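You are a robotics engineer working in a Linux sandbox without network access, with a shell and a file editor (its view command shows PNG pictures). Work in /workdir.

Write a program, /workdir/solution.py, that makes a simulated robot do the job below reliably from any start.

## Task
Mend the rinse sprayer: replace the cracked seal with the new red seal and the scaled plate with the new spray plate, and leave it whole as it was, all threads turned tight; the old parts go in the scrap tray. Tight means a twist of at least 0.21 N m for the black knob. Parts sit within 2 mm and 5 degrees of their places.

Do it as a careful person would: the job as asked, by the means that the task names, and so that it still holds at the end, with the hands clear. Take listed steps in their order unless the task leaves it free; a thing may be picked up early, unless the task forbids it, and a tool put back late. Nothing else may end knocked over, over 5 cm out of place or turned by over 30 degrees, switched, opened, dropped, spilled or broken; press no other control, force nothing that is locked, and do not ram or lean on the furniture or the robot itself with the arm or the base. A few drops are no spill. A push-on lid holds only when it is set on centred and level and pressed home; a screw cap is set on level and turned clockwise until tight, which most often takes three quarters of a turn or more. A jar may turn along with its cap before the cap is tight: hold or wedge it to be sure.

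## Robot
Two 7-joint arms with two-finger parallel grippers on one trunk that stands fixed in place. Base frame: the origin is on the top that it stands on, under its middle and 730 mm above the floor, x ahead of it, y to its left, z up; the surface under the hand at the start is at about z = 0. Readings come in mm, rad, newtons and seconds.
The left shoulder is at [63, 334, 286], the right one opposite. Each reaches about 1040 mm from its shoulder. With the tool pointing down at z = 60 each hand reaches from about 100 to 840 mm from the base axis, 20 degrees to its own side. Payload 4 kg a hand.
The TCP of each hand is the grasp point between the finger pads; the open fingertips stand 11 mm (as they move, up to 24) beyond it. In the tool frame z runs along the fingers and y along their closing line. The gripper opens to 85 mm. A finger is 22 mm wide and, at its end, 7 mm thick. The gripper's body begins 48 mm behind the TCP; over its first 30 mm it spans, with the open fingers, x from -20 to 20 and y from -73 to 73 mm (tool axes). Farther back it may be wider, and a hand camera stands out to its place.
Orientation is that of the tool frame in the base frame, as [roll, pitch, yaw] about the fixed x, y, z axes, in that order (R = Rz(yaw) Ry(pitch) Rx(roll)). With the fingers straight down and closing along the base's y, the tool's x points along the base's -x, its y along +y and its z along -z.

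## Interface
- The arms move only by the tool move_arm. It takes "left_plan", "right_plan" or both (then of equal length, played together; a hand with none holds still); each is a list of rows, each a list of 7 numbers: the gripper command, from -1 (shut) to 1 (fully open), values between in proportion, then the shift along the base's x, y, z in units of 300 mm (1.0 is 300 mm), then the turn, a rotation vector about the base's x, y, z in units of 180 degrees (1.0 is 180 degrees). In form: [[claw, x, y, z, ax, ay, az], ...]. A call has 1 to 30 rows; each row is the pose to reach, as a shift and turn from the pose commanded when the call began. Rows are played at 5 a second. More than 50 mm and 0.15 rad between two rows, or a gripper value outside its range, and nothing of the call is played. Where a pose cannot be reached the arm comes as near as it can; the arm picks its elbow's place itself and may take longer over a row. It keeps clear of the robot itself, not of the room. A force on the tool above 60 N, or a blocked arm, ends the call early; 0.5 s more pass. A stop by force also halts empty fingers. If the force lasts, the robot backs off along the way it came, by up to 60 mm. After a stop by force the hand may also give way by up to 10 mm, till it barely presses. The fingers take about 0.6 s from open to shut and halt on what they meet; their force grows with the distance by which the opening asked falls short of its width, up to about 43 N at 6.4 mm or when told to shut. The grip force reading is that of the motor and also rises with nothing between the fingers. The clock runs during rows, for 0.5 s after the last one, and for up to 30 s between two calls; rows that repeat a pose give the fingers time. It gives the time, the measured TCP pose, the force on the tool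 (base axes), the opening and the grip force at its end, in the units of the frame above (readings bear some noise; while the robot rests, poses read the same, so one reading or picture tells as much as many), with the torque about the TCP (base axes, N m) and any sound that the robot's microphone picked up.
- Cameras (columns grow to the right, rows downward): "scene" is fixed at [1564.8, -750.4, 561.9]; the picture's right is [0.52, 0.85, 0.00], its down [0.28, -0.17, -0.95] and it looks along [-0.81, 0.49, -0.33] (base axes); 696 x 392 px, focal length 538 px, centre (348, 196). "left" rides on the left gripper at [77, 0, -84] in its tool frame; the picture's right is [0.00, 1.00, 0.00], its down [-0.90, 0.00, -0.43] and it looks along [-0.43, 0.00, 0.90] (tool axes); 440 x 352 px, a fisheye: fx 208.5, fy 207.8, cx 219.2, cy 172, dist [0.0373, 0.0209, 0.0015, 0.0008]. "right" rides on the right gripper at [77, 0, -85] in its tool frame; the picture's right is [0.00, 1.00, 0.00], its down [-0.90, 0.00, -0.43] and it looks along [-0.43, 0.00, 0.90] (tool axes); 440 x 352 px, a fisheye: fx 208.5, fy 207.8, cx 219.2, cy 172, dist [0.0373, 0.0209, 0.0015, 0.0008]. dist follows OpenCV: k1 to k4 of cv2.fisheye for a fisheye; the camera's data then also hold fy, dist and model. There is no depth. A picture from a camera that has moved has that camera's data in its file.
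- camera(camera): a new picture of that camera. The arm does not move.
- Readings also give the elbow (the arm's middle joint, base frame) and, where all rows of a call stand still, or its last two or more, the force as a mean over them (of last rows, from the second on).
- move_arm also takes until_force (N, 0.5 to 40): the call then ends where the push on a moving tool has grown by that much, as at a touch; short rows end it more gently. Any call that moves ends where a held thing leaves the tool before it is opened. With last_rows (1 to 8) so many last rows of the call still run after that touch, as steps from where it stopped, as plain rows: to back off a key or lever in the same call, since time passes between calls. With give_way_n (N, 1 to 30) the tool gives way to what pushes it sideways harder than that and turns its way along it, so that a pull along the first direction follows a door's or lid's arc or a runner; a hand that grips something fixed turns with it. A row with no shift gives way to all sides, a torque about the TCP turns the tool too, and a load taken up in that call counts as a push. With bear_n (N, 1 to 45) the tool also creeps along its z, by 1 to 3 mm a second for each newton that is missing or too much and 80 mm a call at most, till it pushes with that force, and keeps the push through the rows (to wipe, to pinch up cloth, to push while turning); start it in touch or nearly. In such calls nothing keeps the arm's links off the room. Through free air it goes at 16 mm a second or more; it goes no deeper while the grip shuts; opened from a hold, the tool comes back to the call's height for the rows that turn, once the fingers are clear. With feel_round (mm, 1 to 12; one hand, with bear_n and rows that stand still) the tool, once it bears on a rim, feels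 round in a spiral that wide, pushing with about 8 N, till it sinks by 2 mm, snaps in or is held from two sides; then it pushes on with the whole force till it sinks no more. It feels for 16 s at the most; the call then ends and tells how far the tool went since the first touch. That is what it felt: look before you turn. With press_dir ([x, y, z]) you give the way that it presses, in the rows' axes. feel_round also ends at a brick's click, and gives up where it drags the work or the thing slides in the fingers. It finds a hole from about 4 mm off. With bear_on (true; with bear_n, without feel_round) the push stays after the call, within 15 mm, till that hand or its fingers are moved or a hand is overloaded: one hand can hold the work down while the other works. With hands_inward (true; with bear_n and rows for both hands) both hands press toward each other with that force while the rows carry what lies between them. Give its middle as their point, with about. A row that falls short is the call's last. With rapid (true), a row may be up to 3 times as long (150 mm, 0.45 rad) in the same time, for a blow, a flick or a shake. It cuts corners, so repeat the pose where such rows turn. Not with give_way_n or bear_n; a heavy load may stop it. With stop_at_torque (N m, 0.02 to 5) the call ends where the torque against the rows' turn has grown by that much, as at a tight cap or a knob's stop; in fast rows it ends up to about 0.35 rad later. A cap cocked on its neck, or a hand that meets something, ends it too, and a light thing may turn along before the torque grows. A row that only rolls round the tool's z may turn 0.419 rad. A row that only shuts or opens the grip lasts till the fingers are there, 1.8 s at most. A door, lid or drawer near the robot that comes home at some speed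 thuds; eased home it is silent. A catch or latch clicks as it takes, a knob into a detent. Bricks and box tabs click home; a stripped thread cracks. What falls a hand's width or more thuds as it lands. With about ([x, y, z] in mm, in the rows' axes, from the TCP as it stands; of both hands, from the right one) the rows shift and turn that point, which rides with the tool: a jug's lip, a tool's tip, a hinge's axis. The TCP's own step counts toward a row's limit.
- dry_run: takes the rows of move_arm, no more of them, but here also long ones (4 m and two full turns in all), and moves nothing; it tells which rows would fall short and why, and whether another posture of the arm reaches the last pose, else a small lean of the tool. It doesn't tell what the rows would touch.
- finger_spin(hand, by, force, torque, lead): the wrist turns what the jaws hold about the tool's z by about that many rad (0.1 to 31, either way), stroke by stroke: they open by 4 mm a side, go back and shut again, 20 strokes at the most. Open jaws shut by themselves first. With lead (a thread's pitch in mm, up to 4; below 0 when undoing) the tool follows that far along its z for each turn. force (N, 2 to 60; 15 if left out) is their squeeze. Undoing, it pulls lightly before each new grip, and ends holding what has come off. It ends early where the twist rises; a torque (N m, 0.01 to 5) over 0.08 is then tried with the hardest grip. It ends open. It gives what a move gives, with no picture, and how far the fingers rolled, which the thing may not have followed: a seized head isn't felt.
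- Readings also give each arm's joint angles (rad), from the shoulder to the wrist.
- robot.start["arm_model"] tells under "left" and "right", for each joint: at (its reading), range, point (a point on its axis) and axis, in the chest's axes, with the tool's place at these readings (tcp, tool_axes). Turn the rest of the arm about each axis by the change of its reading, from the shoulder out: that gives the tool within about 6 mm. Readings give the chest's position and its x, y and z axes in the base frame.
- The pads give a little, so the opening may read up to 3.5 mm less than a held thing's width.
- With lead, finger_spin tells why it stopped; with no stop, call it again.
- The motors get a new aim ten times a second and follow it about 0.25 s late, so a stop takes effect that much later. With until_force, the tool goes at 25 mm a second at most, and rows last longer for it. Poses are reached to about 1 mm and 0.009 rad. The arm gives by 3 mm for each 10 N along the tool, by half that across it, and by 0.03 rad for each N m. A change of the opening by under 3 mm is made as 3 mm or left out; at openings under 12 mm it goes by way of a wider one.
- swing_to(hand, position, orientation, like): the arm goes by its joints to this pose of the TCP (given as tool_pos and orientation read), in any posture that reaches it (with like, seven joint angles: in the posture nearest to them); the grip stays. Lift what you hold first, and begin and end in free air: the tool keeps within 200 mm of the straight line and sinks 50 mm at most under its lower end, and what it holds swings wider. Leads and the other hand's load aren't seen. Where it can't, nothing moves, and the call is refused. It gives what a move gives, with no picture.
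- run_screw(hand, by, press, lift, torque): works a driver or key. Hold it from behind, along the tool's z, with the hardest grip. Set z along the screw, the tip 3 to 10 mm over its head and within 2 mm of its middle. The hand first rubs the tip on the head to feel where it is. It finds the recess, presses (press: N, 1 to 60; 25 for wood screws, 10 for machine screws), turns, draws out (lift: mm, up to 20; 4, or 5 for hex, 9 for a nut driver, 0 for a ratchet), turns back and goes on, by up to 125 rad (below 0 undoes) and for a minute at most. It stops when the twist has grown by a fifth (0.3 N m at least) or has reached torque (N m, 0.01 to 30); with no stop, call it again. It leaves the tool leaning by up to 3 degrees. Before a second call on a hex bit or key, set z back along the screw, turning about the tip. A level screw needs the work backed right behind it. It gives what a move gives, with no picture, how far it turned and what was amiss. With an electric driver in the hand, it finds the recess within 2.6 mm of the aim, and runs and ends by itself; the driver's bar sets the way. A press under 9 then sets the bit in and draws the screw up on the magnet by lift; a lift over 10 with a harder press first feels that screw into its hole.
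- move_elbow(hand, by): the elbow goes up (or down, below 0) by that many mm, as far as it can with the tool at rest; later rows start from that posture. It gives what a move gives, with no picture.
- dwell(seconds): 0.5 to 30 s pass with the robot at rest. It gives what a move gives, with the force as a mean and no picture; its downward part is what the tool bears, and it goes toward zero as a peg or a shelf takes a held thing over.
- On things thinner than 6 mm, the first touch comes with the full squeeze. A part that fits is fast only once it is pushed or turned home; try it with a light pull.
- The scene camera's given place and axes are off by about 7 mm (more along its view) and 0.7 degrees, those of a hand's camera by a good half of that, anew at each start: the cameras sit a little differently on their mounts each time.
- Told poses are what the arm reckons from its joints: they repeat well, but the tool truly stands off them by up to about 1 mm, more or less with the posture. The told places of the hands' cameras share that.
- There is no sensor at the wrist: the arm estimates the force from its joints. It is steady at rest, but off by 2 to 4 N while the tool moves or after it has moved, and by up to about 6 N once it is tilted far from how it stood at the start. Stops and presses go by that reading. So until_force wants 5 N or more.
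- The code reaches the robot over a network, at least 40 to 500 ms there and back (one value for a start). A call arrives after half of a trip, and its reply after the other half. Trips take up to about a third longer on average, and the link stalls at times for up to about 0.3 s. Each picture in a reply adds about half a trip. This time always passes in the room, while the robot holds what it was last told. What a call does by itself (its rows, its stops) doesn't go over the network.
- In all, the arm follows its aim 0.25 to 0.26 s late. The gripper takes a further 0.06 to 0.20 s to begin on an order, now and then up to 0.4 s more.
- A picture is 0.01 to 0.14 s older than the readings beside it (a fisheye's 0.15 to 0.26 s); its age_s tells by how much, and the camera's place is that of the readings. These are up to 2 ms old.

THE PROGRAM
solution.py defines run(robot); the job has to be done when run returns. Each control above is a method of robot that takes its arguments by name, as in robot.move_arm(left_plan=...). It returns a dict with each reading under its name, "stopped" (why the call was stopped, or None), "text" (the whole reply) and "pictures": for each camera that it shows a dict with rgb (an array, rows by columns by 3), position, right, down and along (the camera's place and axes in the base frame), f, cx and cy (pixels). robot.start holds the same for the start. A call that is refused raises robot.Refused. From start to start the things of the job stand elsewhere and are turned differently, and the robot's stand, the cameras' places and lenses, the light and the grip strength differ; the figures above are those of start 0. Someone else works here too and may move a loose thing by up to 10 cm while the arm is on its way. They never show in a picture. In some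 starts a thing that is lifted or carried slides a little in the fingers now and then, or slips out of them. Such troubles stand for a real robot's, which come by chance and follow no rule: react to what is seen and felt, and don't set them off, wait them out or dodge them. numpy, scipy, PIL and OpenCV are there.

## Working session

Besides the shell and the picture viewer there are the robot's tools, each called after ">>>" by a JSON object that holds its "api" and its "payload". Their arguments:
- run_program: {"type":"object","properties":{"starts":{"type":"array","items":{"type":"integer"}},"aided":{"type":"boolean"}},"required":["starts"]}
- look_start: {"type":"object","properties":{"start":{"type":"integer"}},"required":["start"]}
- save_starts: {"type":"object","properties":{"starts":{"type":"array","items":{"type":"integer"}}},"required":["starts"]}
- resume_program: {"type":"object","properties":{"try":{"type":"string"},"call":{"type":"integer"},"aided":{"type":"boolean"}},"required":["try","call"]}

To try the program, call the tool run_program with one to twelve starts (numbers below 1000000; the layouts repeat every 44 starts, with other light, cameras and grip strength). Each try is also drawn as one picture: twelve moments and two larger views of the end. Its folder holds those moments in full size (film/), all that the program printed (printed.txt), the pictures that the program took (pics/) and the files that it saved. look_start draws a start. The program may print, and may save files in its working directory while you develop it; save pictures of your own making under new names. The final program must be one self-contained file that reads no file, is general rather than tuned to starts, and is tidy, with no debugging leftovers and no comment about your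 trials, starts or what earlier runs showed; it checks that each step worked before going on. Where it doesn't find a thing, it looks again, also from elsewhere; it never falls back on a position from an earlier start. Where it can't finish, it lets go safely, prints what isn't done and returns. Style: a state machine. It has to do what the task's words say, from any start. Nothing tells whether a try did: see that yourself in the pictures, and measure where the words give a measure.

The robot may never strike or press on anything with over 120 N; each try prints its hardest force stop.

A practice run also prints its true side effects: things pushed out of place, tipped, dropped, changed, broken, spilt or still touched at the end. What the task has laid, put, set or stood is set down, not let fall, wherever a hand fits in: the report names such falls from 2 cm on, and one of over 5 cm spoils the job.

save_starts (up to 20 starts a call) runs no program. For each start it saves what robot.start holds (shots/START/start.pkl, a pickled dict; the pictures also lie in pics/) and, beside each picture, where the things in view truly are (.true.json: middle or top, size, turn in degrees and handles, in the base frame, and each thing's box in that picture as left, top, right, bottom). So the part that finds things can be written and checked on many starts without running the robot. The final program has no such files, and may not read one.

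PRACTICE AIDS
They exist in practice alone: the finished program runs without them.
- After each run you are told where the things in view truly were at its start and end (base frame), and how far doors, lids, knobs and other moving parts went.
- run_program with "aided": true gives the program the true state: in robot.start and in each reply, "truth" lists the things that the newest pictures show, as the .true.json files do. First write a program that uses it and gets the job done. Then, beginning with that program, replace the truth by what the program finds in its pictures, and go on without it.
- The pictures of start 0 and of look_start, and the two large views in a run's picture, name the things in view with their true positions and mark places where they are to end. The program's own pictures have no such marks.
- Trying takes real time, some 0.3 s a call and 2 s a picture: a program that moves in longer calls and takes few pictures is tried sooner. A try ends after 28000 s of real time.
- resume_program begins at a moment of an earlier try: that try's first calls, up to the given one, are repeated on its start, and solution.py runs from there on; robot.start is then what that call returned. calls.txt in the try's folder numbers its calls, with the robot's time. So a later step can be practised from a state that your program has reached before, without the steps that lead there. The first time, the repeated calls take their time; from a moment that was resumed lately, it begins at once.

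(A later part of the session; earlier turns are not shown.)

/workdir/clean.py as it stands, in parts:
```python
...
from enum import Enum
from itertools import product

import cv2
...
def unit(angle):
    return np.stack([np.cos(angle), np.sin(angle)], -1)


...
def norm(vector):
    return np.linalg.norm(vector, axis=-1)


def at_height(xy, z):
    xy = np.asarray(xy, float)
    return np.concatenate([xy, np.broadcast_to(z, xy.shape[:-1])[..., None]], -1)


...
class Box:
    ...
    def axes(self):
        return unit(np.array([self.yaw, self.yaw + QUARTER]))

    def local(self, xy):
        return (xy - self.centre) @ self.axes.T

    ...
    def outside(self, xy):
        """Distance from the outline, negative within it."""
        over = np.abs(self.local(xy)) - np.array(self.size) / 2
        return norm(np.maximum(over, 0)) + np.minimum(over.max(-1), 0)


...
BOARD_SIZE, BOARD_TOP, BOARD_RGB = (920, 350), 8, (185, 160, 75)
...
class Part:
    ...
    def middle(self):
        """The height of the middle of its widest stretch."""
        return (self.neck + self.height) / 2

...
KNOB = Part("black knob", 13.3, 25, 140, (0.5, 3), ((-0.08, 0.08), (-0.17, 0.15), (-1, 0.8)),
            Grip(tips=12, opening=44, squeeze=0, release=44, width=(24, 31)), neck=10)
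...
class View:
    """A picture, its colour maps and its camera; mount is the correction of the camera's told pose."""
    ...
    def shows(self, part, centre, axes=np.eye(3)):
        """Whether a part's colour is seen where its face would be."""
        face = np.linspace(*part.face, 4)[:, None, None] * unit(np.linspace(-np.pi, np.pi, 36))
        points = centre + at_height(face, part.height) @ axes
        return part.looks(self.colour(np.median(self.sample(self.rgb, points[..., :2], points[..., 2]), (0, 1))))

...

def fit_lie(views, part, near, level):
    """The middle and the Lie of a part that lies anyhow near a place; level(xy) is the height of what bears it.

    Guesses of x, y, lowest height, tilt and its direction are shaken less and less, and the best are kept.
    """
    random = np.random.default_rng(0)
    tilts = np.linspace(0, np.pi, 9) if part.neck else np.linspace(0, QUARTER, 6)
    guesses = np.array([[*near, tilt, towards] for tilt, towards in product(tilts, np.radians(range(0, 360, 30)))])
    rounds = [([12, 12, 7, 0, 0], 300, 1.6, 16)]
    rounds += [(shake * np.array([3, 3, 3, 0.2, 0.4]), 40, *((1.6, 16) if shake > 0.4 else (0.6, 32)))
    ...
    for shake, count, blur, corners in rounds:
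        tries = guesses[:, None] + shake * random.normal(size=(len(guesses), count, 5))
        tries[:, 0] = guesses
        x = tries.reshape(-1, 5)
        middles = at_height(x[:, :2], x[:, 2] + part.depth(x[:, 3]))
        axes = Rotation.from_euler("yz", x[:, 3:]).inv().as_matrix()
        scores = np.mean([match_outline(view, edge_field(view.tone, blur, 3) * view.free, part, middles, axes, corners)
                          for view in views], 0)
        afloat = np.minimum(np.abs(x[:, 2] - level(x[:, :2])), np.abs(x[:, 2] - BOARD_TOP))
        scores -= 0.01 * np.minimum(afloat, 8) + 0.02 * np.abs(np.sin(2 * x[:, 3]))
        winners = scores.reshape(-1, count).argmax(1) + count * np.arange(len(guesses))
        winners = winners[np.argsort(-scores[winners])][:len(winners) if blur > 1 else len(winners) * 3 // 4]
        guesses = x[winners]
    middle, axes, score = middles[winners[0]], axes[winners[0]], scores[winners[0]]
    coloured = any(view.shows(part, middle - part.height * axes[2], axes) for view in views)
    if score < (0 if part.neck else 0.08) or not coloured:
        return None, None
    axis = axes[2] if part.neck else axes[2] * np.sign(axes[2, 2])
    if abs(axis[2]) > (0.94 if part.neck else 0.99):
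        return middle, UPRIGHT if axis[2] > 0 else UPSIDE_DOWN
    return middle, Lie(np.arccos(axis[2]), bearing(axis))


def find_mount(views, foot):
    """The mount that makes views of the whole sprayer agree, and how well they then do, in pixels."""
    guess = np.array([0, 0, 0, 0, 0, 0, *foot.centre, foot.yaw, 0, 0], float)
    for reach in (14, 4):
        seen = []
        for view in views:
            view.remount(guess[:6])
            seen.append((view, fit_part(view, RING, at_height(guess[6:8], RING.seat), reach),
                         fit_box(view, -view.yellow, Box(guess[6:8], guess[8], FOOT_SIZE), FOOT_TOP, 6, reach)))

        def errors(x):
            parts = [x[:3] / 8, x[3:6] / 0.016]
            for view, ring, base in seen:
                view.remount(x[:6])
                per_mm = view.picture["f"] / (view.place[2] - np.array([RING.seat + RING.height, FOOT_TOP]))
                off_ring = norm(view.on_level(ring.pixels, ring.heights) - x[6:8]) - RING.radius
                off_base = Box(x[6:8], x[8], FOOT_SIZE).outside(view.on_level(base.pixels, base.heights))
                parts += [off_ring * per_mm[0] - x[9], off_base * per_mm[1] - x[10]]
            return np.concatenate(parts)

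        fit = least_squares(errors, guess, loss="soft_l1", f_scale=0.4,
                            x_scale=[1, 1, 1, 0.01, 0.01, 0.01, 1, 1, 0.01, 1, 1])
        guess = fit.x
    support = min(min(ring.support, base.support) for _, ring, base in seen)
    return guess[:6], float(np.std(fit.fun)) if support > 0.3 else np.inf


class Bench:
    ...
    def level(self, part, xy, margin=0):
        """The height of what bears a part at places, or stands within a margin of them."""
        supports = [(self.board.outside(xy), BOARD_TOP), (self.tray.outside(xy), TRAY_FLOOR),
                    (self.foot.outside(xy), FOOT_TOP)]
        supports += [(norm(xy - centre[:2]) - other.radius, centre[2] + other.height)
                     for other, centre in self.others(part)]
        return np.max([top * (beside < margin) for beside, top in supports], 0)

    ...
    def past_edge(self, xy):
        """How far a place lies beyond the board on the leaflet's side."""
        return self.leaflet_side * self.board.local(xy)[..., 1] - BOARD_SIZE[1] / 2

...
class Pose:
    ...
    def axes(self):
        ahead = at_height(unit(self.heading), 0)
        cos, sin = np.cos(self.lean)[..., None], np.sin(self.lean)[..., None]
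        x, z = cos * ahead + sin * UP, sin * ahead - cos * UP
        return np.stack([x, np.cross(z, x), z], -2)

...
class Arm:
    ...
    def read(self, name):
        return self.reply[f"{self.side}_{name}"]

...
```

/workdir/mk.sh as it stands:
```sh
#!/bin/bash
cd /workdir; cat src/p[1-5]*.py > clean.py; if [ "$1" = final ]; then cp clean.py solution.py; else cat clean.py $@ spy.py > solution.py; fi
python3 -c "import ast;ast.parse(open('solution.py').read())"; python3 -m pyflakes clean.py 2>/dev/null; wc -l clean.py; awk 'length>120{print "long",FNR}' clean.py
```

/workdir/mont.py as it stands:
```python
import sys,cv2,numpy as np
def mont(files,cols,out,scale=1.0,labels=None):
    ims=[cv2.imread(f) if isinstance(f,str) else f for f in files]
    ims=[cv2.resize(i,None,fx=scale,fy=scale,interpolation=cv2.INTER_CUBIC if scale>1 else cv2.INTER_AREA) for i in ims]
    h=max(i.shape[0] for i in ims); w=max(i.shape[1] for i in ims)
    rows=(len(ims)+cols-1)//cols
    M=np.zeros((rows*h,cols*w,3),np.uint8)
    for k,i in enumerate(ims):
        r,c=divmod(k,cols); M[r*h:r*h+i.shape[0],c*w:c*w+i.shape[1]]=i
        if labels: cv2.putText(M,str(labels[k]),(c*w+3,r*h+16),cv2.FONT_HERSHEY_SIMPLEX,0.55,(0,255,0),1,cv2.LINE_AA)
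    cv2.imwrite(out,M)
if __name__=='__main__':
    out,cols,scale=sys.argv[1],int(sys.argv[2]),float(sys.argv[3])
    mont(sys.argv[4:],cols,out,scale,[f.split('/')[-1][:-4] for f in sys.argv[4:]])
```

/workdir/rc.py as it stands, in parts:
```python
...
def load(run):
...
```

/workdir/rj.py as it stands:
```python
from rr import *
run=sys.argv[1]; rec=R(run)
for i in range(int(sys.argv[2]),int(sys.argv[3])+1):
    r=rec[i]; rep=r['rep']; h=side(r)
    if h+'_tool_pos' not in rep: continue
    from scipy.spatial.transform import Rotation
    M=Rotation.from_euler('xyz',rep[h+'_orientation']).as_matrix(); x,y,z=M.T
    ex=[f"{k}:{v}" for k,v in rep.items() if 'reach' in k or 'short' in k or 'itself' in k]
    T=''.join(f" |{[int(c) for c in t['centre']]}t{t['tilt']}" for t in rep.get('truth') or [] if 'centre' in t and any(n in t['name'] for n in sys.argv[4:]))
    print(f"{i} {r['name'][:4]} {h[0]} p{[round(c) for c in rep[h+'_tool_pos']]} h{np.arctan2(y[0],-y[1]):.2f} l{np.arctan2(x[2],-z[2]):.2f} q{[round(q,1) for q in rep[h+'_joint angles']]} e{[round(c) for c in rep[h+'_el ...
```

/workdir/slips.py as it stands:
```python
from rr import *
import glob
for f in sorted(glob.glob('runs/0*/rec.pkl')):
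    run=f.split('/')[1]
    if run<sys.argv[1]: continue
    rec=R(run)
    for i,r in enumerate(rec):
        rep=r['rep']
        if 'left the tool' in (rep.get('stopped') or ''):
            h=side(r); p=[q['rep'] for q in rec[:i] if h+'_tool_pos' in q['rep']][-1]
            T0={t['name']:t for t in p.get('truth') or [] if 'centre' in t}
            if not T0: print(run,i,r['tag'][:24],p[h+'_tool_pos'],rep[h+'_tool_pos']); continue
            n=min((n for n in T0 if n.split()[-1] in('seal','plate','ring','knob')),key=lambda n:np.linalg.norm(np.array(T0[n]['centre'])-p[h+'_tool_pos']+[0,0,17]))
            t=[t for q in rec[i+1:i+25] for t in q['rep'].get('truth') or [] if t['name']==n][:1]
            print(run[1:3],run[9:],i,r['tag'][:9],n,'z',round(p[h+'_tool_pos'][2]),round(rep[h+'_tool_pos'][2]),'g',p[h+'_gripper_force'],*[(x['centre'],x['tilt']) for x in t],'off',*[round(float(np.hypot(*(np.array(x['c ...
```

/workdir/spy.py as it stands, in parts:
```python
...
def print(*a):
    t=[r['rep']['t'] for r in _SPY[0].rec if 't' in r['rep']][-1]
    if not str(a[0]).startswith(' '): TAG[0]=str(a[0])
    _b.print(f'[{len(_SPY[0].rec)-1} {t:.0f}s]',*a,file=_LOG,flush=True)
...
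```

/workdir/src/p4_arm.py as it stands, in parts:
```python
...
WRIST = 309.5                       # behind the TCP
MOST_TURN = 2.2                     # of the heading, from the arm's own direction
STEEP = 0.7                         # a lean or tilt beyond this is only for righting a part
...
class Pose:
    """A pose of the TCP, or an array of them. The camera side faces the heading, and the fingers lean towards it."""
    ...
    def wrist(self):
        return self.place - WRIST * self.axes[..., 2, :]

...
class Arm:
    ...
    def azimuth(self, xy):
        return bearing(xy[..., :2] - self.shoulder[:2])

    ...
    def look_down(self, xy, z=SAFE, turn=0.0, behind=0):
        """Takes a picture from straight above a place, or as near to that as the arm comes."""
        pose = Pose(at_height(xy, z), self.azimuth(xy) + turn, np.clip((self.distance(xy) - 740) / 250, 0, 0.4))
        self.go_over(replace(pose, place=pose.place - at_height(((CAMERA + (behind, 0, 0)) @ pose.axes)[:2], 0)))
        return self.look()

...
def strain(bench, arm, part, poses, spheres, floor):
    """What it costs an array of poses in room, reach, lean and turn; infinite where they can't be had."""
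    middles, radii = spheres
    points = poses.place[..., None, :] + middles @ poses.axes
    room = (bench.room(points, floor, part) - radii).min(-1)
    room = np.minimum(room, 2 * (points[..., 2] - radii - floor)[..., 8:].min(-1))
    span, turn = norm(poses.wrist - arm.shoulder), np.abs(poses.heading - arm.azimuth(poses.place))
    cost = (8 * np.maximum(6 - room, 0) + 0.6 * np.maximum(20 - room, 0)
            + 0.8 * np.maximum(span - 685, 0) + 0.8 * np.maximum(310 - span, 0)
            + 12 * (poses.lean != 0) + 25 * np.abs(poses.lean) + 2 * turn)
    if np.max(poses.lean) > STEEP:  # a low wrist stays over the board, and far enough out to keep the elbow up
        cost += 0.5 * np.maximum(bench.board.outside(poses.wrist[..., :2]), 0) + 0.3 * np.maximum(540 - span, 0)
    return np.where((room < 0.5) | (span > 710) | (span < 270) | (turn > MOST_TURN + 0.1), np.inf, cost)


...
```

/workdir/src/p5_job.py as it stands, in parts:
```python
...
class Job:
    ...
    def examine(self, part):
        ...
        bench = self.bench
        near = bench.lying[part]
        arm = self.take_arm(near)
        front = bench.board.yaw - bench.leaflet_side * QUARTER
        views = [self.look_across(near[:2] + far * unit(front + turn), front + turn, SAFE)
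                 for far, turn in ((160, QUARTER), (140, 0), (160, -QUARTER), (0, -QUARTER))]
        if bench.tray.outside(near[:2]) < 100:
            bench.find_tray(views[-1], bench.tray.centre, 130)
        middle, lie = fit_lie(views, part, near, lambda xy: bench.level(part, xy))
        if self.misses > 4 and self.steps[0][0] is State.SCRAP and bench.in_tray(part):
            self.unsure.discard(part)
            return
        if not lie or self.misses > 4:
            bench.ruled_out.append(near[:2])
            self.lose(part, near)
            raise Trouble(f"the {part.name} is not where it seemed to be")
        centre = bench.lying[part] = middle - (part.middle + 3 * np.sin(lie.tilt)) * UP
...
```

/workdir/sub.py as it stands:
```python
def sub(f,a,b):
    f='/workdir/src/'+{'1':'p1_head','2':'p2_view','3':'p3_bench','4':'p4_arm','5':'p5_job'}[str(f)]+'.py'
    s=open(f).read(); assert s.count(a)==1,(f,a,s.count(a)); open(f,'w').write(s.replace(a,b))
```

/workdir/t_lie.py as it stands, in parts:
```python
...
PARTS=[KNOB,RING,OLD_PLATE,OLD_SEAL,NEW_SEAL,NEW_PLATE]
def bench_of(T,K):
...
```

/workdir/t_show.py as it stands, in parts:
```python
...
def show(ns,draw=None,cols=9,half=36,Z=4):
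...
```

```bash
cd /workdir && python3 slips.py 008 | cut -c1-150 | grep -v "^18" | head -40; python3 slips.py 018 | cut -c1-150 | grep -v " fit: .* z 20[0-9] 20\| scrap: .* z 20" | head -50
```

```text
11 49 182 over blue blue guard ring z 188 180 g 2.6 ([448.0, 2.0, 141.0], 1) off 1
11 52 127 near red  red seal z 32 62 g 3.1 ([541.0, 260.0, 13.0], 0) off 1
11 56 67 top blue  blue guard ring z 208 201 g 9.2 ([423.0, 106.0, 164.0], 62) off 9
11 56 154 held spra spray plate z 205 205 g 47.3 ([477.0, 137.0, 26.0], 149) off 107
11 56 176 near blue blue guard ring z 52 59 g 14.6 ([464.0, -180.0, 30.0], 0) off 4
12 45 62 lifted blue guard ring z 206 204 g 37.3 ([335.0, 304.0, 14.0], 0) off 99
12 77 44 scene black knob z 207 205 g 41.6 ([491.0, -147.0, 21.0], 59) off 54
13 47 85 scrap: sc scaled plate z 205 205 g 37.3 ([424.0, -19.0, 26.0], 0) off 40
14 103 64 lift off: scaled plate z 146 178 g 48.1 ([554.0, -174.0, 129.0], 0) off 2
14 106 122 fit: red  red seal z 204 205 g 1.6 ([593.0, 51.0, 13.0], 0) off 39
14 106 143 fetch: re red seal z 32 66 g 2.8 ([594.0, 50.0, 13.0], 0) off 1
14 106 171 set aside red seal z 47 31 g 2.2 ([572.0, 75.0, 13.0], 0) off 1
14 88 191 fetch: re red seal z 33 35 g 0.0 ([809.0, -125.0, 48.0], 0) off 3
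14 88 339 set aside red seal z 49 33 g 2.5 ([808.0, -125.0, 13.0], 0) off 2
14 88 392 fetch: re red seal z 33 34 g 0.1 ([810.0, -126.0, 48.0], 0) off 4
14 88 420 set aside red seal z 49 33 g 2.0 ([809.0, -125.0, 13.0], 0) off 3
14 88 474 fetch: re red seal z 35 69 g 2.8 ([809.0, -126.0, 45.0], 1) off 3
14 88 582 set aside red seal z 49 33 g 1.8 ([808.0, -126.0, 13.0], 0) off 2
14 88 643 set aside red seal z 50 33 g 2.5 ([808.0, -125.0, 13.0], 0) off 2
14 88 804 fetch: re red seal z 49 33 g 2.2 ([809.0, -126.0, 13.0], 0) off 3
14 89 104 fetch: re red seal z 32 67 g 2.7 ([590.0, 109.0, 13.0], 0) off 3
14 89 128 set aside red seal z 48 31 g 3.6 ([541.0, 100.0, 13.0], 0) off 1
14 89 164 fit: spra spray plate z 205 205 g 43.3 ([490.0, 210.0, 14.0], 0) off 36
14 90 121 fetch: re red seal z 32 32 g 0.0 ([586.0, 273.0, 48.0], 0) off 0
14 91 137 fetch: re red seal z 32 67 g 3.2 ([361.0, 42.0, 13.0], 0) off 1
14 92 124 set aside red seal z 57 34 g 2.4 ([461.0, -90.0, 13.0], 0) off 2
14 96 79 lift off: scaled plate z 146 176 g 41.1 ([478.0, -14.0, 129.0], 0) off 2
14 96 110 scrap: cr cracked seal z 205 204 g 13.2 ([370.0, -241.0, 13.0], 180) off 53
14 96 167 fetch: sp spray plate z 31 67 g 40.7 ([397.0, 258.0, 14.0], 0) off 3
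15 132 107 set aside red seal z 50 33 g 3.1 ([607.0, -99.0, 13.0], 0) off 4
15 138 33 set aside black knob z 78 64 g 36.1 ([465.0, 146.0, 22.0], 90) off 12
15 138 53 set aside black knob z 218 217 g 36.2 ([417.0, 155.0, 21.0], 0) off 13
15 138 111 lift off: scaled plate z 146 162 g 35.5 ([608.0, 210.0, 129.0], 0) off 1
15 142 65 scrap: sc scaled plate z 206 204 g 40.3 ([790.0, 224.0, 28.0], 143) off 17
15 161 103 lift off: scaled plate z 147 178 g 43.2 ([427.0, 74.0, 129.0], 0) off 1
15 171 119 fetch: re red seal z 31 31 g 0.1 ([465.0, -293.0, 48.0], 0) off 0
15 171 140 fetch: sp spray plate z 31 67 g 44.8 ([706.0, -83.0, 14.0], 0) off 2
15 171 159 fetch: sp spray plate z 68 199 g 44.6 ([681.0, -80.0, 14.0], 0) off 15
16 177 172 fetch: bl blue guard ring z 94 158 g 3.5 ([593.0, 224.0, 208.0], 27) off 3
16 177 249 set aside black knob z 205 62 g 38.0 ([417.0, 261.0, 21.0], 180) off 60
18 177 127 fetch: sp spray plate z 31 66 g 38.5 ([478.0, 152.0, 14.0], 0) off 4
18 177 382 set aside black knob z 230 230 g 37.9 ([258.0, 762.0, -712.0], 40) off 492
18 177 497 fit: spra spray plate z 206 223 g 38.0 ([455.0, 150.0, 14.0], 0) off 34
18 179 207 set aside black knob z 230 166 g 36.2 ([622.0, 210.0, 22.0], 90) off 14
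18 179 239 set aside black knob z 230 163 g 36.0 ([786.0, 375.0, 22.0], 90) off 228
18 179 302 set aside black knob z 230 82 g 36.8 ([634.0, 201.0, 21.0], 0) off 2
18 183 440 set aside black knob z 230 231 g 37.4 ([589.0, 107.0, 21.0], 180) off 24
18 185 54 set aside black knob z 205 116 g 42.2 ([393.0, 282.0, 22.0], 90) off 31
18 185 178 fit: spra spray plate z 230 205 g 42.5 ([536.0, 337.0, 14.0], 0) off 4
18 185 383 set aside blue guard ring z 400 261 g 3.8 ([361.0, 168.0, 14.0], 180) off 32
18 185 421 set aside blue guard ring z 400 427 g 3.5 ([509.0, 572.0, 14.0], 0) off 236
18 186 56 set aside blue guard ring z 230 204 g 46.8 ([421.0, 201.0, 14.0], 0) off 24
18 187 149 set aside blue guard ring z 230 231 g 3.7 ([491.0, 133.0, 14.0], 180) off 52
18 192 126 fetch: bl blue guard ring z 69 230 g 4.7 ([419.0, 274.0, 14.0], 180) off 6
18 192 156 set aside blue guard ring z 230 229 g 4.5 ([426.0, 265.0, 14.0], 180) off 73
18 205 154 set aside spray plate z 230 230 g 40.4 ([509.0, 239.0, 14.0], 180) off 76
18 205 187 set aside spray plate z 229 230 g 38.7 ([522.0, 163.0, 14.0], 180) off 90
18 205 220 set aside spray plate z 230 230 g 40.6 ([485.0, 168.0, 14.0], 180) off 82
18 205 239 fetch: sp spray plate z 68 150 g 40.3 ([484.0, 164.0, 14.0], 180) off 4
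18 205 326 fetch: sp spray plate z 31 66 g 41.1 ([524.0, 264.0, 14.0], 0) off 13
18 205 552 set aside black knob z 230 230 g 40.7 ([652.0, 2.0, 21.0], 180) off 129
18 205 581 set aside black knob z 230 230 g 40.8 ([510.0, -59.0, 22.0], 90) off 15
```

```bash
cd /workdir && cat t_ex.py; cat t_fl.py; cat t_show.py; cat spy.py
```

```text
from replay import *
import sys,glob,re
np.set_printoptions(precision=0,suppress=True,linewidth=200)
# every fit_lie of a batch, replayed from its pictures, against the truth
src=open('t_sp.py').read().split("if __name__")[0]; exec(src)
PARTS={p.name:p for p in [KNOB,RING,OLD_PLATE,OLD_SEAL,NEW_SEAL,NEW_PLATE]}
def cases(batch):
  for f in sorted(glob.glob(f'runs/{batch}_*/rec.pkl')):
    run=f.split('/')[1]; starts=[(int(m[1]),m[2]) for m in re.finditer(r'\[(\d+) \d+s\] examine: (.*)',open(f'runs/{run}/log.txt').read())]
    rec=pickle.load(open(f,'rb')); seen=[]; K={}
    allv={}
    for i,r in enumerate(rec):
        K.update({t['name']:t for t in r['rep'].get('truth') or [] if 'centre' in t})
        if r['name']=='camera': allv[i]=dict(K)
    for i0,name in starts:
        idx=[i for i in allv if i>i0][:3]
        if len(idx)<3 or any(rec[i]['tag'][:7]!='examine' for i in idx) or idx[-1]>i0+10: continue
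        T=allv[idx[-1]]; t=T[name]; key=(name,*np.round(np.array(t['centre'])/3),round(t['tilt']/5))
        if key in seen or t['centre'][2]<0: continue
        seen.append(key); c=rec[idx[0]]['kw']['camera']
        yield run,i0,PARTS[name],[(rec[i]['rep']['pictures'][c],rec[0]['mounts'][c]) for i in idx],T
if __name__=='__main__':
    C=[c for b in sys.argv[1:] for c in cases(b)]
    pickle.dump([(r,i,p.name,v,T) for r,i,p,v,T in C],open('cases.pkl','wb')); print(len(C))
exec(open('t_lie.py').read().rsplit("if __name__",1)[0])
import time
np.set_printoptions(precision=0,suppress=True,linewidth=200)
PN={p.name:p for p in PARTS}; C=pickle.load(open(sys.argv[1] if len(sys.argv)>1 else 'cases.pkl','rb'))
def one(n):
    run,i,name,V,T=C[n]
    p=PN[name]; t=T[name]; c=np.array(t['centre'],float); b=bench_of({},dict(T)); views=[View(*v) for v in V]; rng=np.random.default_rng(n)
    b.leaflet_side=0; keep=b.lying.pop(p,None); hits=''
    for v in views:
        for f in(lambda:b.find_part(v,p,c[:2]+30,300),lambda:b.find_fallen(v,p)):
            hits+='-' if not f() else 'o' if norm(b.lying.pop(p)[:2]-c[:2])<20 else 'X'
        hits+=' '
    t0=time.time()
    m,lie=fit_lie(views,p,at_height(c[:2]+rng.uniform(-12,12,2),11 if c[2]<100 else 130),lambda xy:b.level(p,xy))
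    tt=t['tilt'] if p is KNOB else min(t['tilt'],180-t['tilt'])
    s='None' if m is None else f"d{m-c} tilt {np.degrees(lie.tilt):.0f}"
    bad=m is None or abs(np.degrees(lie.tilt)-tt)>10 or norm((m-c)[:2])>(7.5 if p is KNOB else 3)
    return bad,hits,f"{n} {run[9:]} {i} {name} {c} t{t['tilt']} {hits}-> {s}",time.time()-t0
from multiprocessing import Pool
with Pool(2) as P: R=P.map(one,range(len(C)))
for bad,hits,s,dt in R:
    if bad or 'o' not in hits or 'X' in hits: print('BAD' if bad else '   ',s)
print(len(R),np.mean([r[3] for r in R]))
exec(open('t_lie.py').read().rsplit("if __name__",1)[0])
from mont import mont
PN={p.name:p for p in PARTS}; C=pickle.load(open('cases.pkl','rb'))
def show(ns,draw=None,cols=9,half=36,Z=4):
    ims=[];lab=[]
    for n in ns:
        run,i,name,V,T=C[n]; p=PN[name]; c=np.array(T[name]['centre'],float)
        for k,v in enumerate(V):
            v=View(*v); u=np.round(v.pixels(c)).astype(int); im=cv2.copyMakeBorder(v.picture['rgb'][:,:,::-1],60,60,60,60,0)[u[1]+60-half:u[1]+60+half,u[0]+60-half:u[0]+60+half]
            im=cv2.resize(im,None,fx=Z,fy=Z,interpolation=cv2.INTER_CUBIC) if im.size==(2*half)**2*3 else np.zeros((2*half*Z,2*half*Z,3),np.uint8)
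            if draw:
                for q in draw(n,k,v,p,c):
                    for x in (np.asarray(q)-u+half+0.5)*Z: cv2.circle(im,(int(x[0]),int(x[1])),1,(255,0,255),-1)
            ims.append(im); lab.append(f"{n} t{T[name]['tilt']}" if k==0 else '')
    mont(ims,cols,'v/a.png',1.0,lab)


# ---- development wrapper: records every call, picture and truth ----
import builtins as _b, pickle as _pk, time as _tm, traceback as _tb
_LOG=open('log.txt','w')
class _Spy:
    def __init__(s,r):
        s._r=r; s.Refused=r.Refused; s.rec=[]; s.start=s._note('start',{},r.start)
    def _note(s,name,kw,rep):
        s.rec.append(dict(name=name,kw={k:v for k,v in kw.items()},rep={k:v for k,v in rep.items() if k!='text' or name in('finger_spin','swing_to')},tag=TAG[0]))
        return rep
    def __getattr__(s,n):
        f=getattr(s._r,n)
        return lambda **kw: s._note(n,kw,f(**kw))
TAG=['']; _SPY=[None]; MAXT=globals().get('MAXT',(5,1300))
def print(*a):
    t=[r['rep']['t'] for r in _SPY[0].rec if 't' in r['rep']][-1]
    if not str(a[0]).startswith(' '): TAG[0]=str(a[0])
    _b.print(f'[{len(_SPY[0].rec)-1} {t:.0f}s]',*a,file=_LOG,flush=True)
_rec=Job.recover; _NT=[0]
def _rec2(s):
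    _rec(s); _NT[0]+=1
    if _NT[0]>=MAXT[0] or [r['rep']['t'] for r in _SPY[0].rec if 't' in r['rep']][-1]>MAXT[1]: raise SystemExit('too many troubles')
Job.recover=_rec2
_run=run; _init=Job.__init__; _JOB=[None]
def _init2(s,r): _init(s,r); _JOB[0]=s
Job.__init__=_init2
def run(robot):
    _SPY[0]=sp=_Spy(robot)
    try: _run(sp)
    except SystemExit as e: print(' ABORT',e)
    except Exception:
        print(_tb.format_exc()); raise
    finally:
        sp.rec[0]['mounts']={a.side:a.mount for a in _JOB[0].arms}
        _pk.dump(sp.rec,open('rec.pkl','wb'))
        _b.print(open('log.txt').read().strip().split('\n')[-1][:200])
```

```bash
cd /workdir && cp cases.pkl old/cases_old.pkl; cat t_lie.py | head -40; for a in "200 96 165" "187 498 570" "176 140 160"; do set -- $a; awk -F'[][ ]' -v a=$2 -v b=$3 '$2>=a && $2<=b' runs/018_start$1/log.txt | cut -c1-120; echo; done
```

```text
src=open('t_sp.py').read().split("if __name__")[0]; exec(src)
PARTS=[KNOB,RING,OLD_PLATE,OLD_SEAL,NEW_SEAL,NEW_PLATE]
def bench_of(T,K):
    K.update(T)
    b=Bench(); xy=lambda t:np.array(t['centre'][:2],float)
    if 'scrap tray' not in K or 'rinse sprayer' not in K: return None
    yaw=np.radians(K['scrap tray']['yaw']); b.tray=Box(xy(K['scrap tray']),yaw,TRAY_SIZE); b.board=Box(b.tray.centre+300*unit(yaw),yaw,BOARD_SIZE)
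    b.foot=Box(xy(K['rinse sprayer']),np.radians(K['rinse sprayer']['yaw']),FOOT_SIZE)
    for p in PARTS:
        t=K.get(p.name)
        if t and t['centre'][2]<60: b.lying[p]=np.array(t['centre'],float)-[0,0,p.height/2]
    return b
if __name__=='__main__':
  res=collections.defaultdict(list)
  for f in sorted(glob.glob('runs/01[1-4]*/rec.pkl'))[::2]:
    run=f.split('/')[1]; n=0; K={}
    for i,tag,v,T,s,h in fresh(run):
        b=bench_of(T,K)
        if v.place[2]<280 or v.place[2]>345 or not b or tag.startswith(('survey','calib')) or s[h+'_gripper_force']>1: continue
        n+=1
        if n>30: break
        for p in PARTS:
            t=K.get(p.name); 
            if not t or t['centre'][2]>60: continue
            c=np.array(t['centre'],float); keep=b.lying.pop(p)
            vis=v.sample(v.free,c[None,None,:2]+grid((0,0),35,10),c[2]).min()>0.99 and norm(c[:2]-v.place[:2])<220
            cand=[at_height(xy,23) for xy,_ in v.blobs(p,23) if b.may_lie(v,p,xy,23)]+[at_height(xy,145) for xy,_ in v.blobs(p,145) if norm(xy-b.foot.centre)<40]
            good=[x for x in cand if norm(x[:2]-c[:2])<25]
            if vis: res[p.name,'hit' if good else 'miss'].append((run[:3]+run[9:],i))
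            for x in cand:
                if norm(x[:2]-c[:2])>=25:
                    k=min(K,key=lambda k:norm(x[:2]-np.array(K[k]['centre'][:2]))); dd=norm(x[:2]-np.array(K[k]['centre'][:2]))
                    res[p.name,'FALSE',('high ' if x[2]>100 else '')+(k if dd<40 else 'off board' if b.board.outside(x[:2])>0 else 'tray' if b.tray.outside(x[:2])<10 else 'foot' if b.foot.outside(x[:2])<30 else 'other')].append((run[:3]+run[9:],i,np.round(x[:2]).tolist()))
            b.lying[p]=keep
  for k in sorted(res): print(k,len(res[k]),res[k][:3] if k[1]!='hit' else '')
[96 399s] search: spray plate
[102 407s] examine: spray plate
[110 421s] fetch: spray plate
[118 445s]   the fingers did not close on the spray plate
[120 448s] examine: spray plate
[131 471s]   the spray plate is not where it seemed to be
[131 471s] search: spray plate
[135 479s] examine: spray plate
[143 493s] fetch: spray plate
[148 505s]   the fingers did not close on the spray plate
[150 508s] examine: spray plate
[158 520s]   the spray plate is not where it seemed to be
[158 520s] search: spray plate
[162 529s] examine: spray plate

[504 1306s] examine: spray plate
[512 1321s]   the spray plate is not where it seemed to be
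[512 1321s] search: spray plate
[524 1351s] examine: spray plate
[534 1372s]   the spray plate is not where it seemed to be
[534 1372s] search: spray plate
[554 1418s] examine: spray plate
[564 1440s] fetch: spray plate
[569 1454s]   the fingers did not close on the spray plate

[153 531s] examine: spray plate
```

```bash
cd /workdir && cat > t_ex.py <<'E'
exec(open('clean.py').read())
import sys,glob,re,pickle
# every examination of a batch: its views, the place looked at and the truth
def cases(batch):
  for f in sorted(glob.glob(f'runs/{batch}_*/rec.pkl')):
    run=f.split('/')[1]; starts=[(int(m[1]),m[2]) for m in re.finditer(r'\[(\d+) \d+s\] examine: (.*)',open(f'runs/{run}/log.txt').read())]
    rec=pickle.load(open(f,'rb')); seen=[]; K={}; allv={}
    for i,r in enumerate(rec):
        K.update({t['name']:t for t in r['rep'].get('truth') or [] if 'centre' in t})
        if r['name']=='camera': allv[i]=dict(K)
    for i0,name in starts:
        idx=[i for i in allv if i>i0][:4]
        if len(idx)<4 or any(rec[i]['tag'][:7]!='examine' for i in idx) or idx[-1]>i0+16: continue
        T=allv[idx[-1]]; c=rec[idx[0]]['kw']['camera']; V=[(rec[i]['rep']['pictures'][c],rec[0]['mounts'][c]) for i in idx]
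        P=np.array([v[0]['position'][:2] for v in V]); near=(P[0]+P[2])/2 if norm((P[0]+P[2])/2-P[3])<8 else P[3]
        t=T[name]; key=(name,*np.round(np.array(t['centre'])/3),round(t['tilt']/5),*np.round(near/15))
        if key in seen: continue
        seen.append(key); yield run,i0,name,V,T,near
if __name__=='__main__':
    C=[c for b in sys.argv[1:] for c in cases(b)]
    pickle.dump(C,open('cases4.pkl','wb')); print(len(C))
E
python3 t_ex.py 018
cat > t_f4.py <<'E'
import os; os.environ['OMP_NUM_THREADS']='1'
exec(open('t_lie.py').read().rsplit("if __name__",1)[0])
src=open('clean.py').read(); a=src.index('def fit_lie'); b=src.index('def find_mount')
exec(src[a:b].replace("    coloured =","    SC[:]=[score,middle,np.degrees(np.arccos(abs(axes[2,2])))]\n    coloured =")); SC=[]
np.set_printoptions(precision=0,suppress=True,linewidth=200)
PN={p.name:p for p in PARTS}; C=pickle.load(open('cases4.pkl','rb'))
def one(n):
    run,i,name,V,T,near=C[n]
    p=PN[name]; t=T[name]; c=np.array(t['centre'],float); b=bench_of({},dict(T)); views=[View(*v) for v in V]
    b.leaflet_side=0; b.lying.pop(p,None); there=norm(c[:2]-near)<30 and c[2]>0
    m,lie=(b.fit_lie if hasattr(b,'fit_lie') else lambda *a:fit_lie(*a,lambda xy:b.level(p,xy)))(views,p,at_height(near,11 if c[2]<100 or not there else 130))
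    tt=t['tilt'] if p is KNOB else min(t['tilt'],180-t['tilt'])
    s='None' if m is None else f"d{m-c} tilt {np.degrees(lie.tilt):.0f}"
    good=m is not None and abs(np.degrees(lie.tilt)-tt)<10 and norm((m-c)[:2])<(7.5 if p is KNOB else 3)
    k='ok' if good else 'MISS' if there and m is None else 'WRONG' if there else 'FALSE' if m is not None else 'rejected'
    return k,name,SC[0],f"{n} {run[9:]} {i} {name} {c} t{t['tilt']} near {near} tray {b.tray.outside(near):.0f} foot {b.foot.outside(near):.0f} -> {s} sc {SC[0]:.2f} t{SC[2]:.0f}"
if __name__=='__main__':
  from multiprocessing import Pool
  with Pool(2) as P: R=P.map(one,range(len(C)))
  for k,name,sc,s in R:
    if k!='ok': print(k,s)
  for name in PN: print(name,np.round(100*np.sort([r[2] for r in R if r[0]=='ok' and r[1]==name])))
E
./mk.sh; time python3 t_f4.py
```

```text
158
1400 clean.py
rejected 0 176 83 spray plate [ 802. -226.   14.] t180 near [ 721. -227.] tray 326 foot -13 -> None sc 0.07 t83
FALSE 15 177 81 spray plate [756. 159.  14.] t0 near [716. 163.] tray 89 foot 73 -> d[-3. -2.  1.] tilt 0 sc 0.51 t2
rejected 22 177 360 black knob [775. 361.  22.] t90 near [719. 364.] tray 130 foot 52 -> None sc 0.03 t87
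rejected 23 177 387 black knob [ 250.  780. -716.] t90 near [332. 387.] tray 489 foot 230 -> None sc 0.04 t89
WRONG 26 177 552 blue guard ring [696. 214.  23.] t19 near [694. 213.] tray 111 foot 20 -> d[-2. -0. -5.] tilt 9 sc 0.51 t9
FALSE 33 179 249 black knob [818. 383.  22.] t90 near [778. 376.] tray 598 foot 321 -> d[ 1. -5.  1.] tilt 111 sc 0.08 t69
rejected 37 179 443 blue guard ring [613. 490.   6.] t0 near [206.  51.] tray 119 foot 220 -> None sc 0.16 t88
rejected 49 181 309 black knob [291. 247.  13.] t59 near [311. 479.] tray 695 foot 417 -> None sc -0.07 t88
rejected 78 185 445 blue guard ring [509. 572.  14.] t0 near [295. -47.] tray 136 foot 201 -> None sc 0.20 t87
rejected 82 186 128 blue guard ring [2108. 1715. -700.] t81 near [579. 284.] tray 227 foot -25 -> None sc -0.02 t4
MISS 102 187 504 spray plate [413. 107.  33.] t90 near [402.  91.] tray 298 foot 125 -> None sc 0.16 t90
MISS 103 187 524 spray plate [413. 107.  33.] t90 near [407. 123.] tray 330 foot 154 -> None sc 0.13 t90
FALSE 104 187 554 spray plate [413. 107.  33.] t90 near [ 520. -212.] tray -7 foot 50 -> d[ 137. -344.    5.] tilt 82 sc 0.13 t82
rejected 116 192 463 scaled plate [909. 180.  18.] t180 near [723. 181.] tray 76 foot -18 -> None sc 0.13 t86
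FALSE 118 200 102 spray plate [ 647. -310.   29.] t39 near [ 379. -245.] tray -17 foot 149 -> d[-284.   60.    9.] tilt 88 sc 0.16 t88
rejected 119 200 120 spray plate [ 647. -310.   29.] t39 near [ 382. -256.] tray -8 foot 149 -> None sc 0.05 t89
FALSE 120 200 135 spray plate [ 647. -310.   29.] t39 near [ 276. -269.] tray -21 foot 255 -> d[-354.   37.    5.] tilt 85 sc 0.10 t85
rejected 121 200 150 spray plate [ 647. -310.   29.] t39 near [ 293. -273.] tray -13 foot 239 -> None sc 0.07 t85
rejected 122 200 162 spray plate [ 647. -310.   29.] t39 near [ 258. -267.] tray -16 foot 272 -> None sc 0.07 t86
rejected 128 200 372 blue guard ring [ 1688. -1434.  -700.] t90 near [ 582. -130.] tray 194 foot -32 -> None sc 0.09 t83
rejected 129 200 647 scaled plate [ 305. -172.   37.] t90 near [ 561. -216.] tray 153 foot -3 -> None sc 0.15 t90
black knob [11. 14. 15. 15. 16. 17. 17. 18. 18. 18. 18. 18. 19. 19. 19. 19. 19. 20. 20. 21. 21. 22. 22. 22. 22. 23. 23. 24. 24. 24. 25. 26. 26. 27. 28. 28. 29. 29. 29. 30. 32. 32. 32. 32. 33.]
blue guard ring [38. 41. 42. 43. 47. 51. 53. 56. 56. 56. 56. 56. 59. 59. 59. 59. 59. 59. 60. 60. 60. 61. 61. 61. 61. 61. 61. 61. 62. 62. 62. 62. 62. 62. 62. 63. 63. 63.]
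scaled plate [33. 34. 43. 48. 49. 50. 51. 51. 52. 53.]
cracked seal [52.]
red seal []
spray plate [15. 16. 26. 27. 30. 31. 35. 36. 37. 40. 48. 48. 52. 53. 54. 54. 54. 54. 54. 55. 55. 55. 55. 55. 55. 55. 56. 56. 56. 56. 56. 56. 56. 57. 57. 57. 57. 57. 57. 58. 58. 58. 58.]
real	2m56.064s
user	5m37.759s
sys	0m9.054s
```

```bash
cd /workdir && sed -i "s/cases.pkl/cases4.pkl/; s/run,i,name,V,T=C\[n\]/run,i,name,V,T,near=C[n]/" t_show.py && python3 - <<'E'
exec(open('t_show.py').read())
on=[n for n,c in enumerate(C) if c[2] in('spray plate','scaled plate','blue guard ring') and 70<c[4][c[2]]['tilt']<110 and norm(np.array(c[4][c[2]]['centre'][:2])-c[5])<30]
print(on)
show(on[:6],cols=8,half=30,Z=3)
E
```

```text
[102, 103, 130]
```

View /workdir/v/a.png

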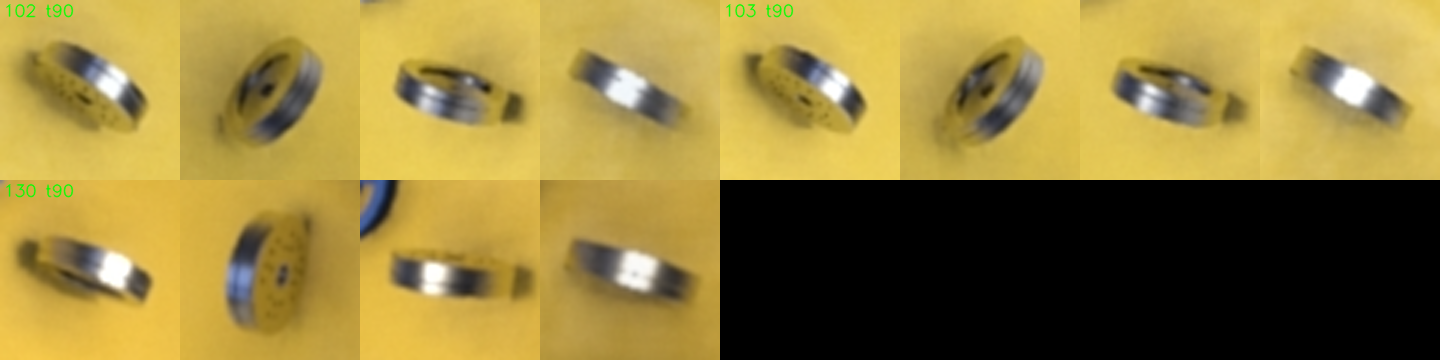

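```bash
cd /workdir && python3 rj.py 018_start177 400 408 | cut -c1-250; python3 rj.py 018_start186 214 219 | cut -c1-250
```

```text
400 move l p[422,300,250] h-0.08 l0.00 q[0.0,0.2,-0.0,1.8,0.0,1.1,-0.0] e[141,332,699] w44  
402 move l p[229,225,250] h-0.55 l-0.00 q[0.2,-0.2,-0.3,2.2,-0.1,1.1,0.1] e[-21,355,698] w44  
404 move l p[118,251,236] h-0.86 l0.01 q[1.1,-0.5,0.1,2.4,0.0,1.2,-0.2] e[-32,506,657] w44  left hand out of reach,approached as far as the arm can:row 5 (row 5: the arm would meet the robot's body; sh
405 move l p[118,251,236] h-0.86 l0.00 q[1.1,-0.5,0.1,2.4,0.0,1.2,-0.2] e[-31,504,658] w44  left hand out of reach,approached as far as the arm can:row 1 (row 1: the arm would meet the robot's body; sh
406 move l p[118,251,236] h-0.86 l0.00 q[1.1,-0.5,0.1,2.4,0.0,1.2,-0.2] e[-31,504,658] w44  left hand out of reach,approached as far as the arm can:row 1 (row 1: the arm would meet the robot's body; sh
407 move l p[118,251,236] h-0.86 l0.00 q[1.1,-0.5,0.1,2.4,0.0,1.2,-0.2] e[-31,504,658] w44  left hand out of reach,approached as far as the arm can:row 1 (row 1: the arm would meet the robot's body; sh
408 move l p[118,251,236] h-0.86 l0.00 q[1.1,-0.5,0.1,2.4,0.0,1.2,-0.2] e[-31,504,658] w44  left hand out of reach,approached as far as the arm can:row 1 (row 1: the arm would meet the robot's body; sh
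215 move l p[228,222,250] h-0.57 l-0.00 q[0.0,-0.2,-0.4,2.2,-0.1,1.1,0.2] e[-29,338,697] w14  
217 move l p[117,247,236] h-0.88 l0.01 q[0.9,-0.5,-0.0,2.4,-0.0,1.2,-0.1] e[-52,489,659] w14  left hand out of reach,approached as far as the arm can:row 5 (row 5: the arm would meet the robot's body; sh
218 move l p[118,247,236] h-0.88 l0.00 q[0.9,-0.5,-0.0,2.4,-0.0,1.2,-0.1] e[-51,488,660] w14  left hand out of reach,approached as far as the arm can:row 1 (row 1: the arm would meet the robot's body; sh
219 move l p[118,247,236] h-0.88 l0.00 q[0.9,-0.5,-0.0,2.4,-0.0,1.2,-0.1] e[-51,488,660] w14  left hand out of reach,approached as far as the arm can:row 1 (row 1: the arm would meet the robot's body; sh
```

```bash
cd /workdir && cat t_q2.py | head -30; python3 - <<'E'
from sub import sub
sub(4,'''    if np.max(poses.lean) > STEEP:  # a low wrist stays over the board, and far enough out to keep the elbow up
        cost += 0.5 * np.maximum(bench.board.outside(poses.wrist[..., :2]), 0) + 0.3 * np.maximum(540 - span, 0)
''','''    if np.max(poses.lean) > STEEP:  # a low arm reaches well out over the board, and round the leaflet's ends
        cost += 0.5 * np.maximum(bench.board.outside(poses.wrist[..., :2]), 0) + 0.3 * np.maximum(540 - span, 0)
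        for share in (0.25, 0.6):
            link = (arm.shoulder + share * (poses.wrist - arm.shoulder))[..., :2]
            cost += np.clip(bench.past_edge(link), 0, np.maximum(350 - np.abs(bench.board.local(link)[..., 0]), 0))
''')
sub(4,'''        pose = Pose(at_height(xy, z), self.azimuth(xy) + turn, np.clip''','''        xy = np.array([max(xy[0], NEAREST_LOOK), xy[1]])
        pose = Pose(at_height(xy, z), self.azimuth(xy) + turn, np.clip''')
sub(4,'''MOST_TURN = 2.2 ''','''NEAREST_LOOK = 250                  # ahead of the trunk
MOST_TURN = 2.2 ''')
sub(2,'''        """Whether a part's colour is seen where its face would be."""
        face = np.linspace(*part.face, 4)[:, None, None] * unit(np.linspace(-np.pi, np.pi, 36))
        points = centre + at_height(face, part.height) @ axes
''','''        """Whether a part's colour is seen where its face would be, or the uppermost of it."""
        face = np.linspace(*part.face, 4)[:, None, None] * unit(np.linspace(-np.pi, np.pi, 36))
        points = centre + at_height(face, part.height) @ axes
        points = points[None, points[..., 2] > points[..., 2].max() - 6]
''')
sub(2,'''level(xy) is the height of what bears it.''','''level(xy, margin) is the height beneath it.''')
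sub(2,'''np.abs(x[:, 2] - level(x[:, :2]))''','''np.abs(x[:, 2] - level(x[:, :2], 0))''')
sub(2,'''    if score < (0 if part.neck else 0.08) or not coloured:
''','''    other_edges = level(middle[:2], 10) > BOARD_TOP
    if score < (0 if part.neck else 0.22 if other_edges else 0.08) or not coloured:
''')
sub(5,'''lambda xy: bench.level(part, xy))''','''partial(bench.level, part))''')
sub(1,'''from itertools import product
''','''from functools import partial
from itertools import product
''')
E
sed -i 's/lambda xy:b.level(p,xy)/partial(b.level,p)/' t_f4.py t_fl.py; ./mk.sh; python3 t_f4.py | grep -v "^rejected"
```

```text
from rr import *
import glob
from scipy.spatial.transform import Rotation
for f in sorted(glob.glob('runs/01[1-6]*/rec.pkl')):
    run=f.split('/')[1]; rec=R(run); prev=None
    for i,r in enumerate(rec):
        if r['name']!='move_arm': continue
        h=side(r); rep=r['rep']; x,y,z=Rotation.from_euler('xyz',rep[h+'_orientation']).as_matrix().T
        lean=np.arctan2(x[2],-z[2]); p=np.array(rep[h+'_tool_pos']); sh=np.array([60,330 if h=='left' else -330,286])
        if lean>0.75 and p[2]<90 and rec[i+1]['name']=='move_arm' and rec[i+1]['rep'][h+'_grip_width']>rep[h+'_grip_width']+4 and (prev is None or i>prev+5):
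            prev=i; az=np.arctan2(*(p-sh)[1::-1]); hd=np.arctan2(y[0],-y[1]); w=p-309.5*z
            e=np.array(rep[h+'_elbow']); q=rep[h+'_joint angles']
            print(run[1:3],run[9:],i,h[0],f"d{np.hypot(*(p-sh)[:2]):.0f} turn{(hd-az+np.pi)%(2*np.pi)-np.pi:+.1f} l{lean:.2f} span{np.linalg.norm(w-sh):.0f} ez{e[2]:.0f} q1 {q[0]:.1f} q3 {q[2]:.1f} q5 {q[4]:.1f} q6 {q[5]:.1f}",r['tag'][-5:])
1408 clean.py
FALSE 15 177 81 spray plate [756. 159.  14.] t0 near [716. 163.] tray 89 foot 73 -> d[-3. -2.  1.] tilt 0 sc 0.51 t2
WRONG 26 177 552 blue guard ring [696. 214.  23.] t19 near [694. 213.] tray 111 foot 20 -> d[-2. -0. -5.] tilt 9 sc 0.51 t9
FALSE 33 179 249 black knob [818. 383.  22.] t90 near [778. 376.] tray 598 foot 321 -> d[ 1. -5.  1.] tilt 111 sc 0.08 t69
FALSE 78 185 445 blue guard ring [509. 572.  14.] t0 near [295. -47.] tray 136 foot 201 -> d[-200. -608.   16.] tilt 87 sc 0.20 t87
MISS 83 186 281 spray plate [637. 233.  30.] t0 near [636. 234.] tray 169 foot -19 -> None sc 0.15 t5
black knob [11. 14. 15. 15. 16. 17. 17. 18. 18. 18. 18. 18. 19. 19. 19. 19. 19. 20. 20. 21. 21. 22. 22. 22. 22. 23. 23. 24. 24. 24. 25. 26. 26. 27. 28. 28. 29. 29. 29. 30. 32. 32. 32. 32. 33.]
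blue guard ring [38. 41. 42. 43. 47. 51. 53. 56. 56. 56. 56. 56. 59. 59. 59. 59. 59. 59. 60. 60. 60. 61. 61. 61. 61. 61. 61. 61. 62. 62. 62. 62. 62. 62. 62. 63. 63. 63.]
scaled plate [33. 34. 43. 48. 49. 50. 51. 51. 52. 53.]
cracked seal [52.]
red seal []
spray plate [13. 16. 16. 26. 27. 30. 31. 35. 36. 37. 40. 48. 48. 52. 53. 54. 54. 54. 54. 54. 55. 55. 55. 55. 55. 55. 55. 56. 56. 56. 56. 56. 56. 56. 57. 57. 57. 57. 57. 57. 58. 58. 58. 58.]
```

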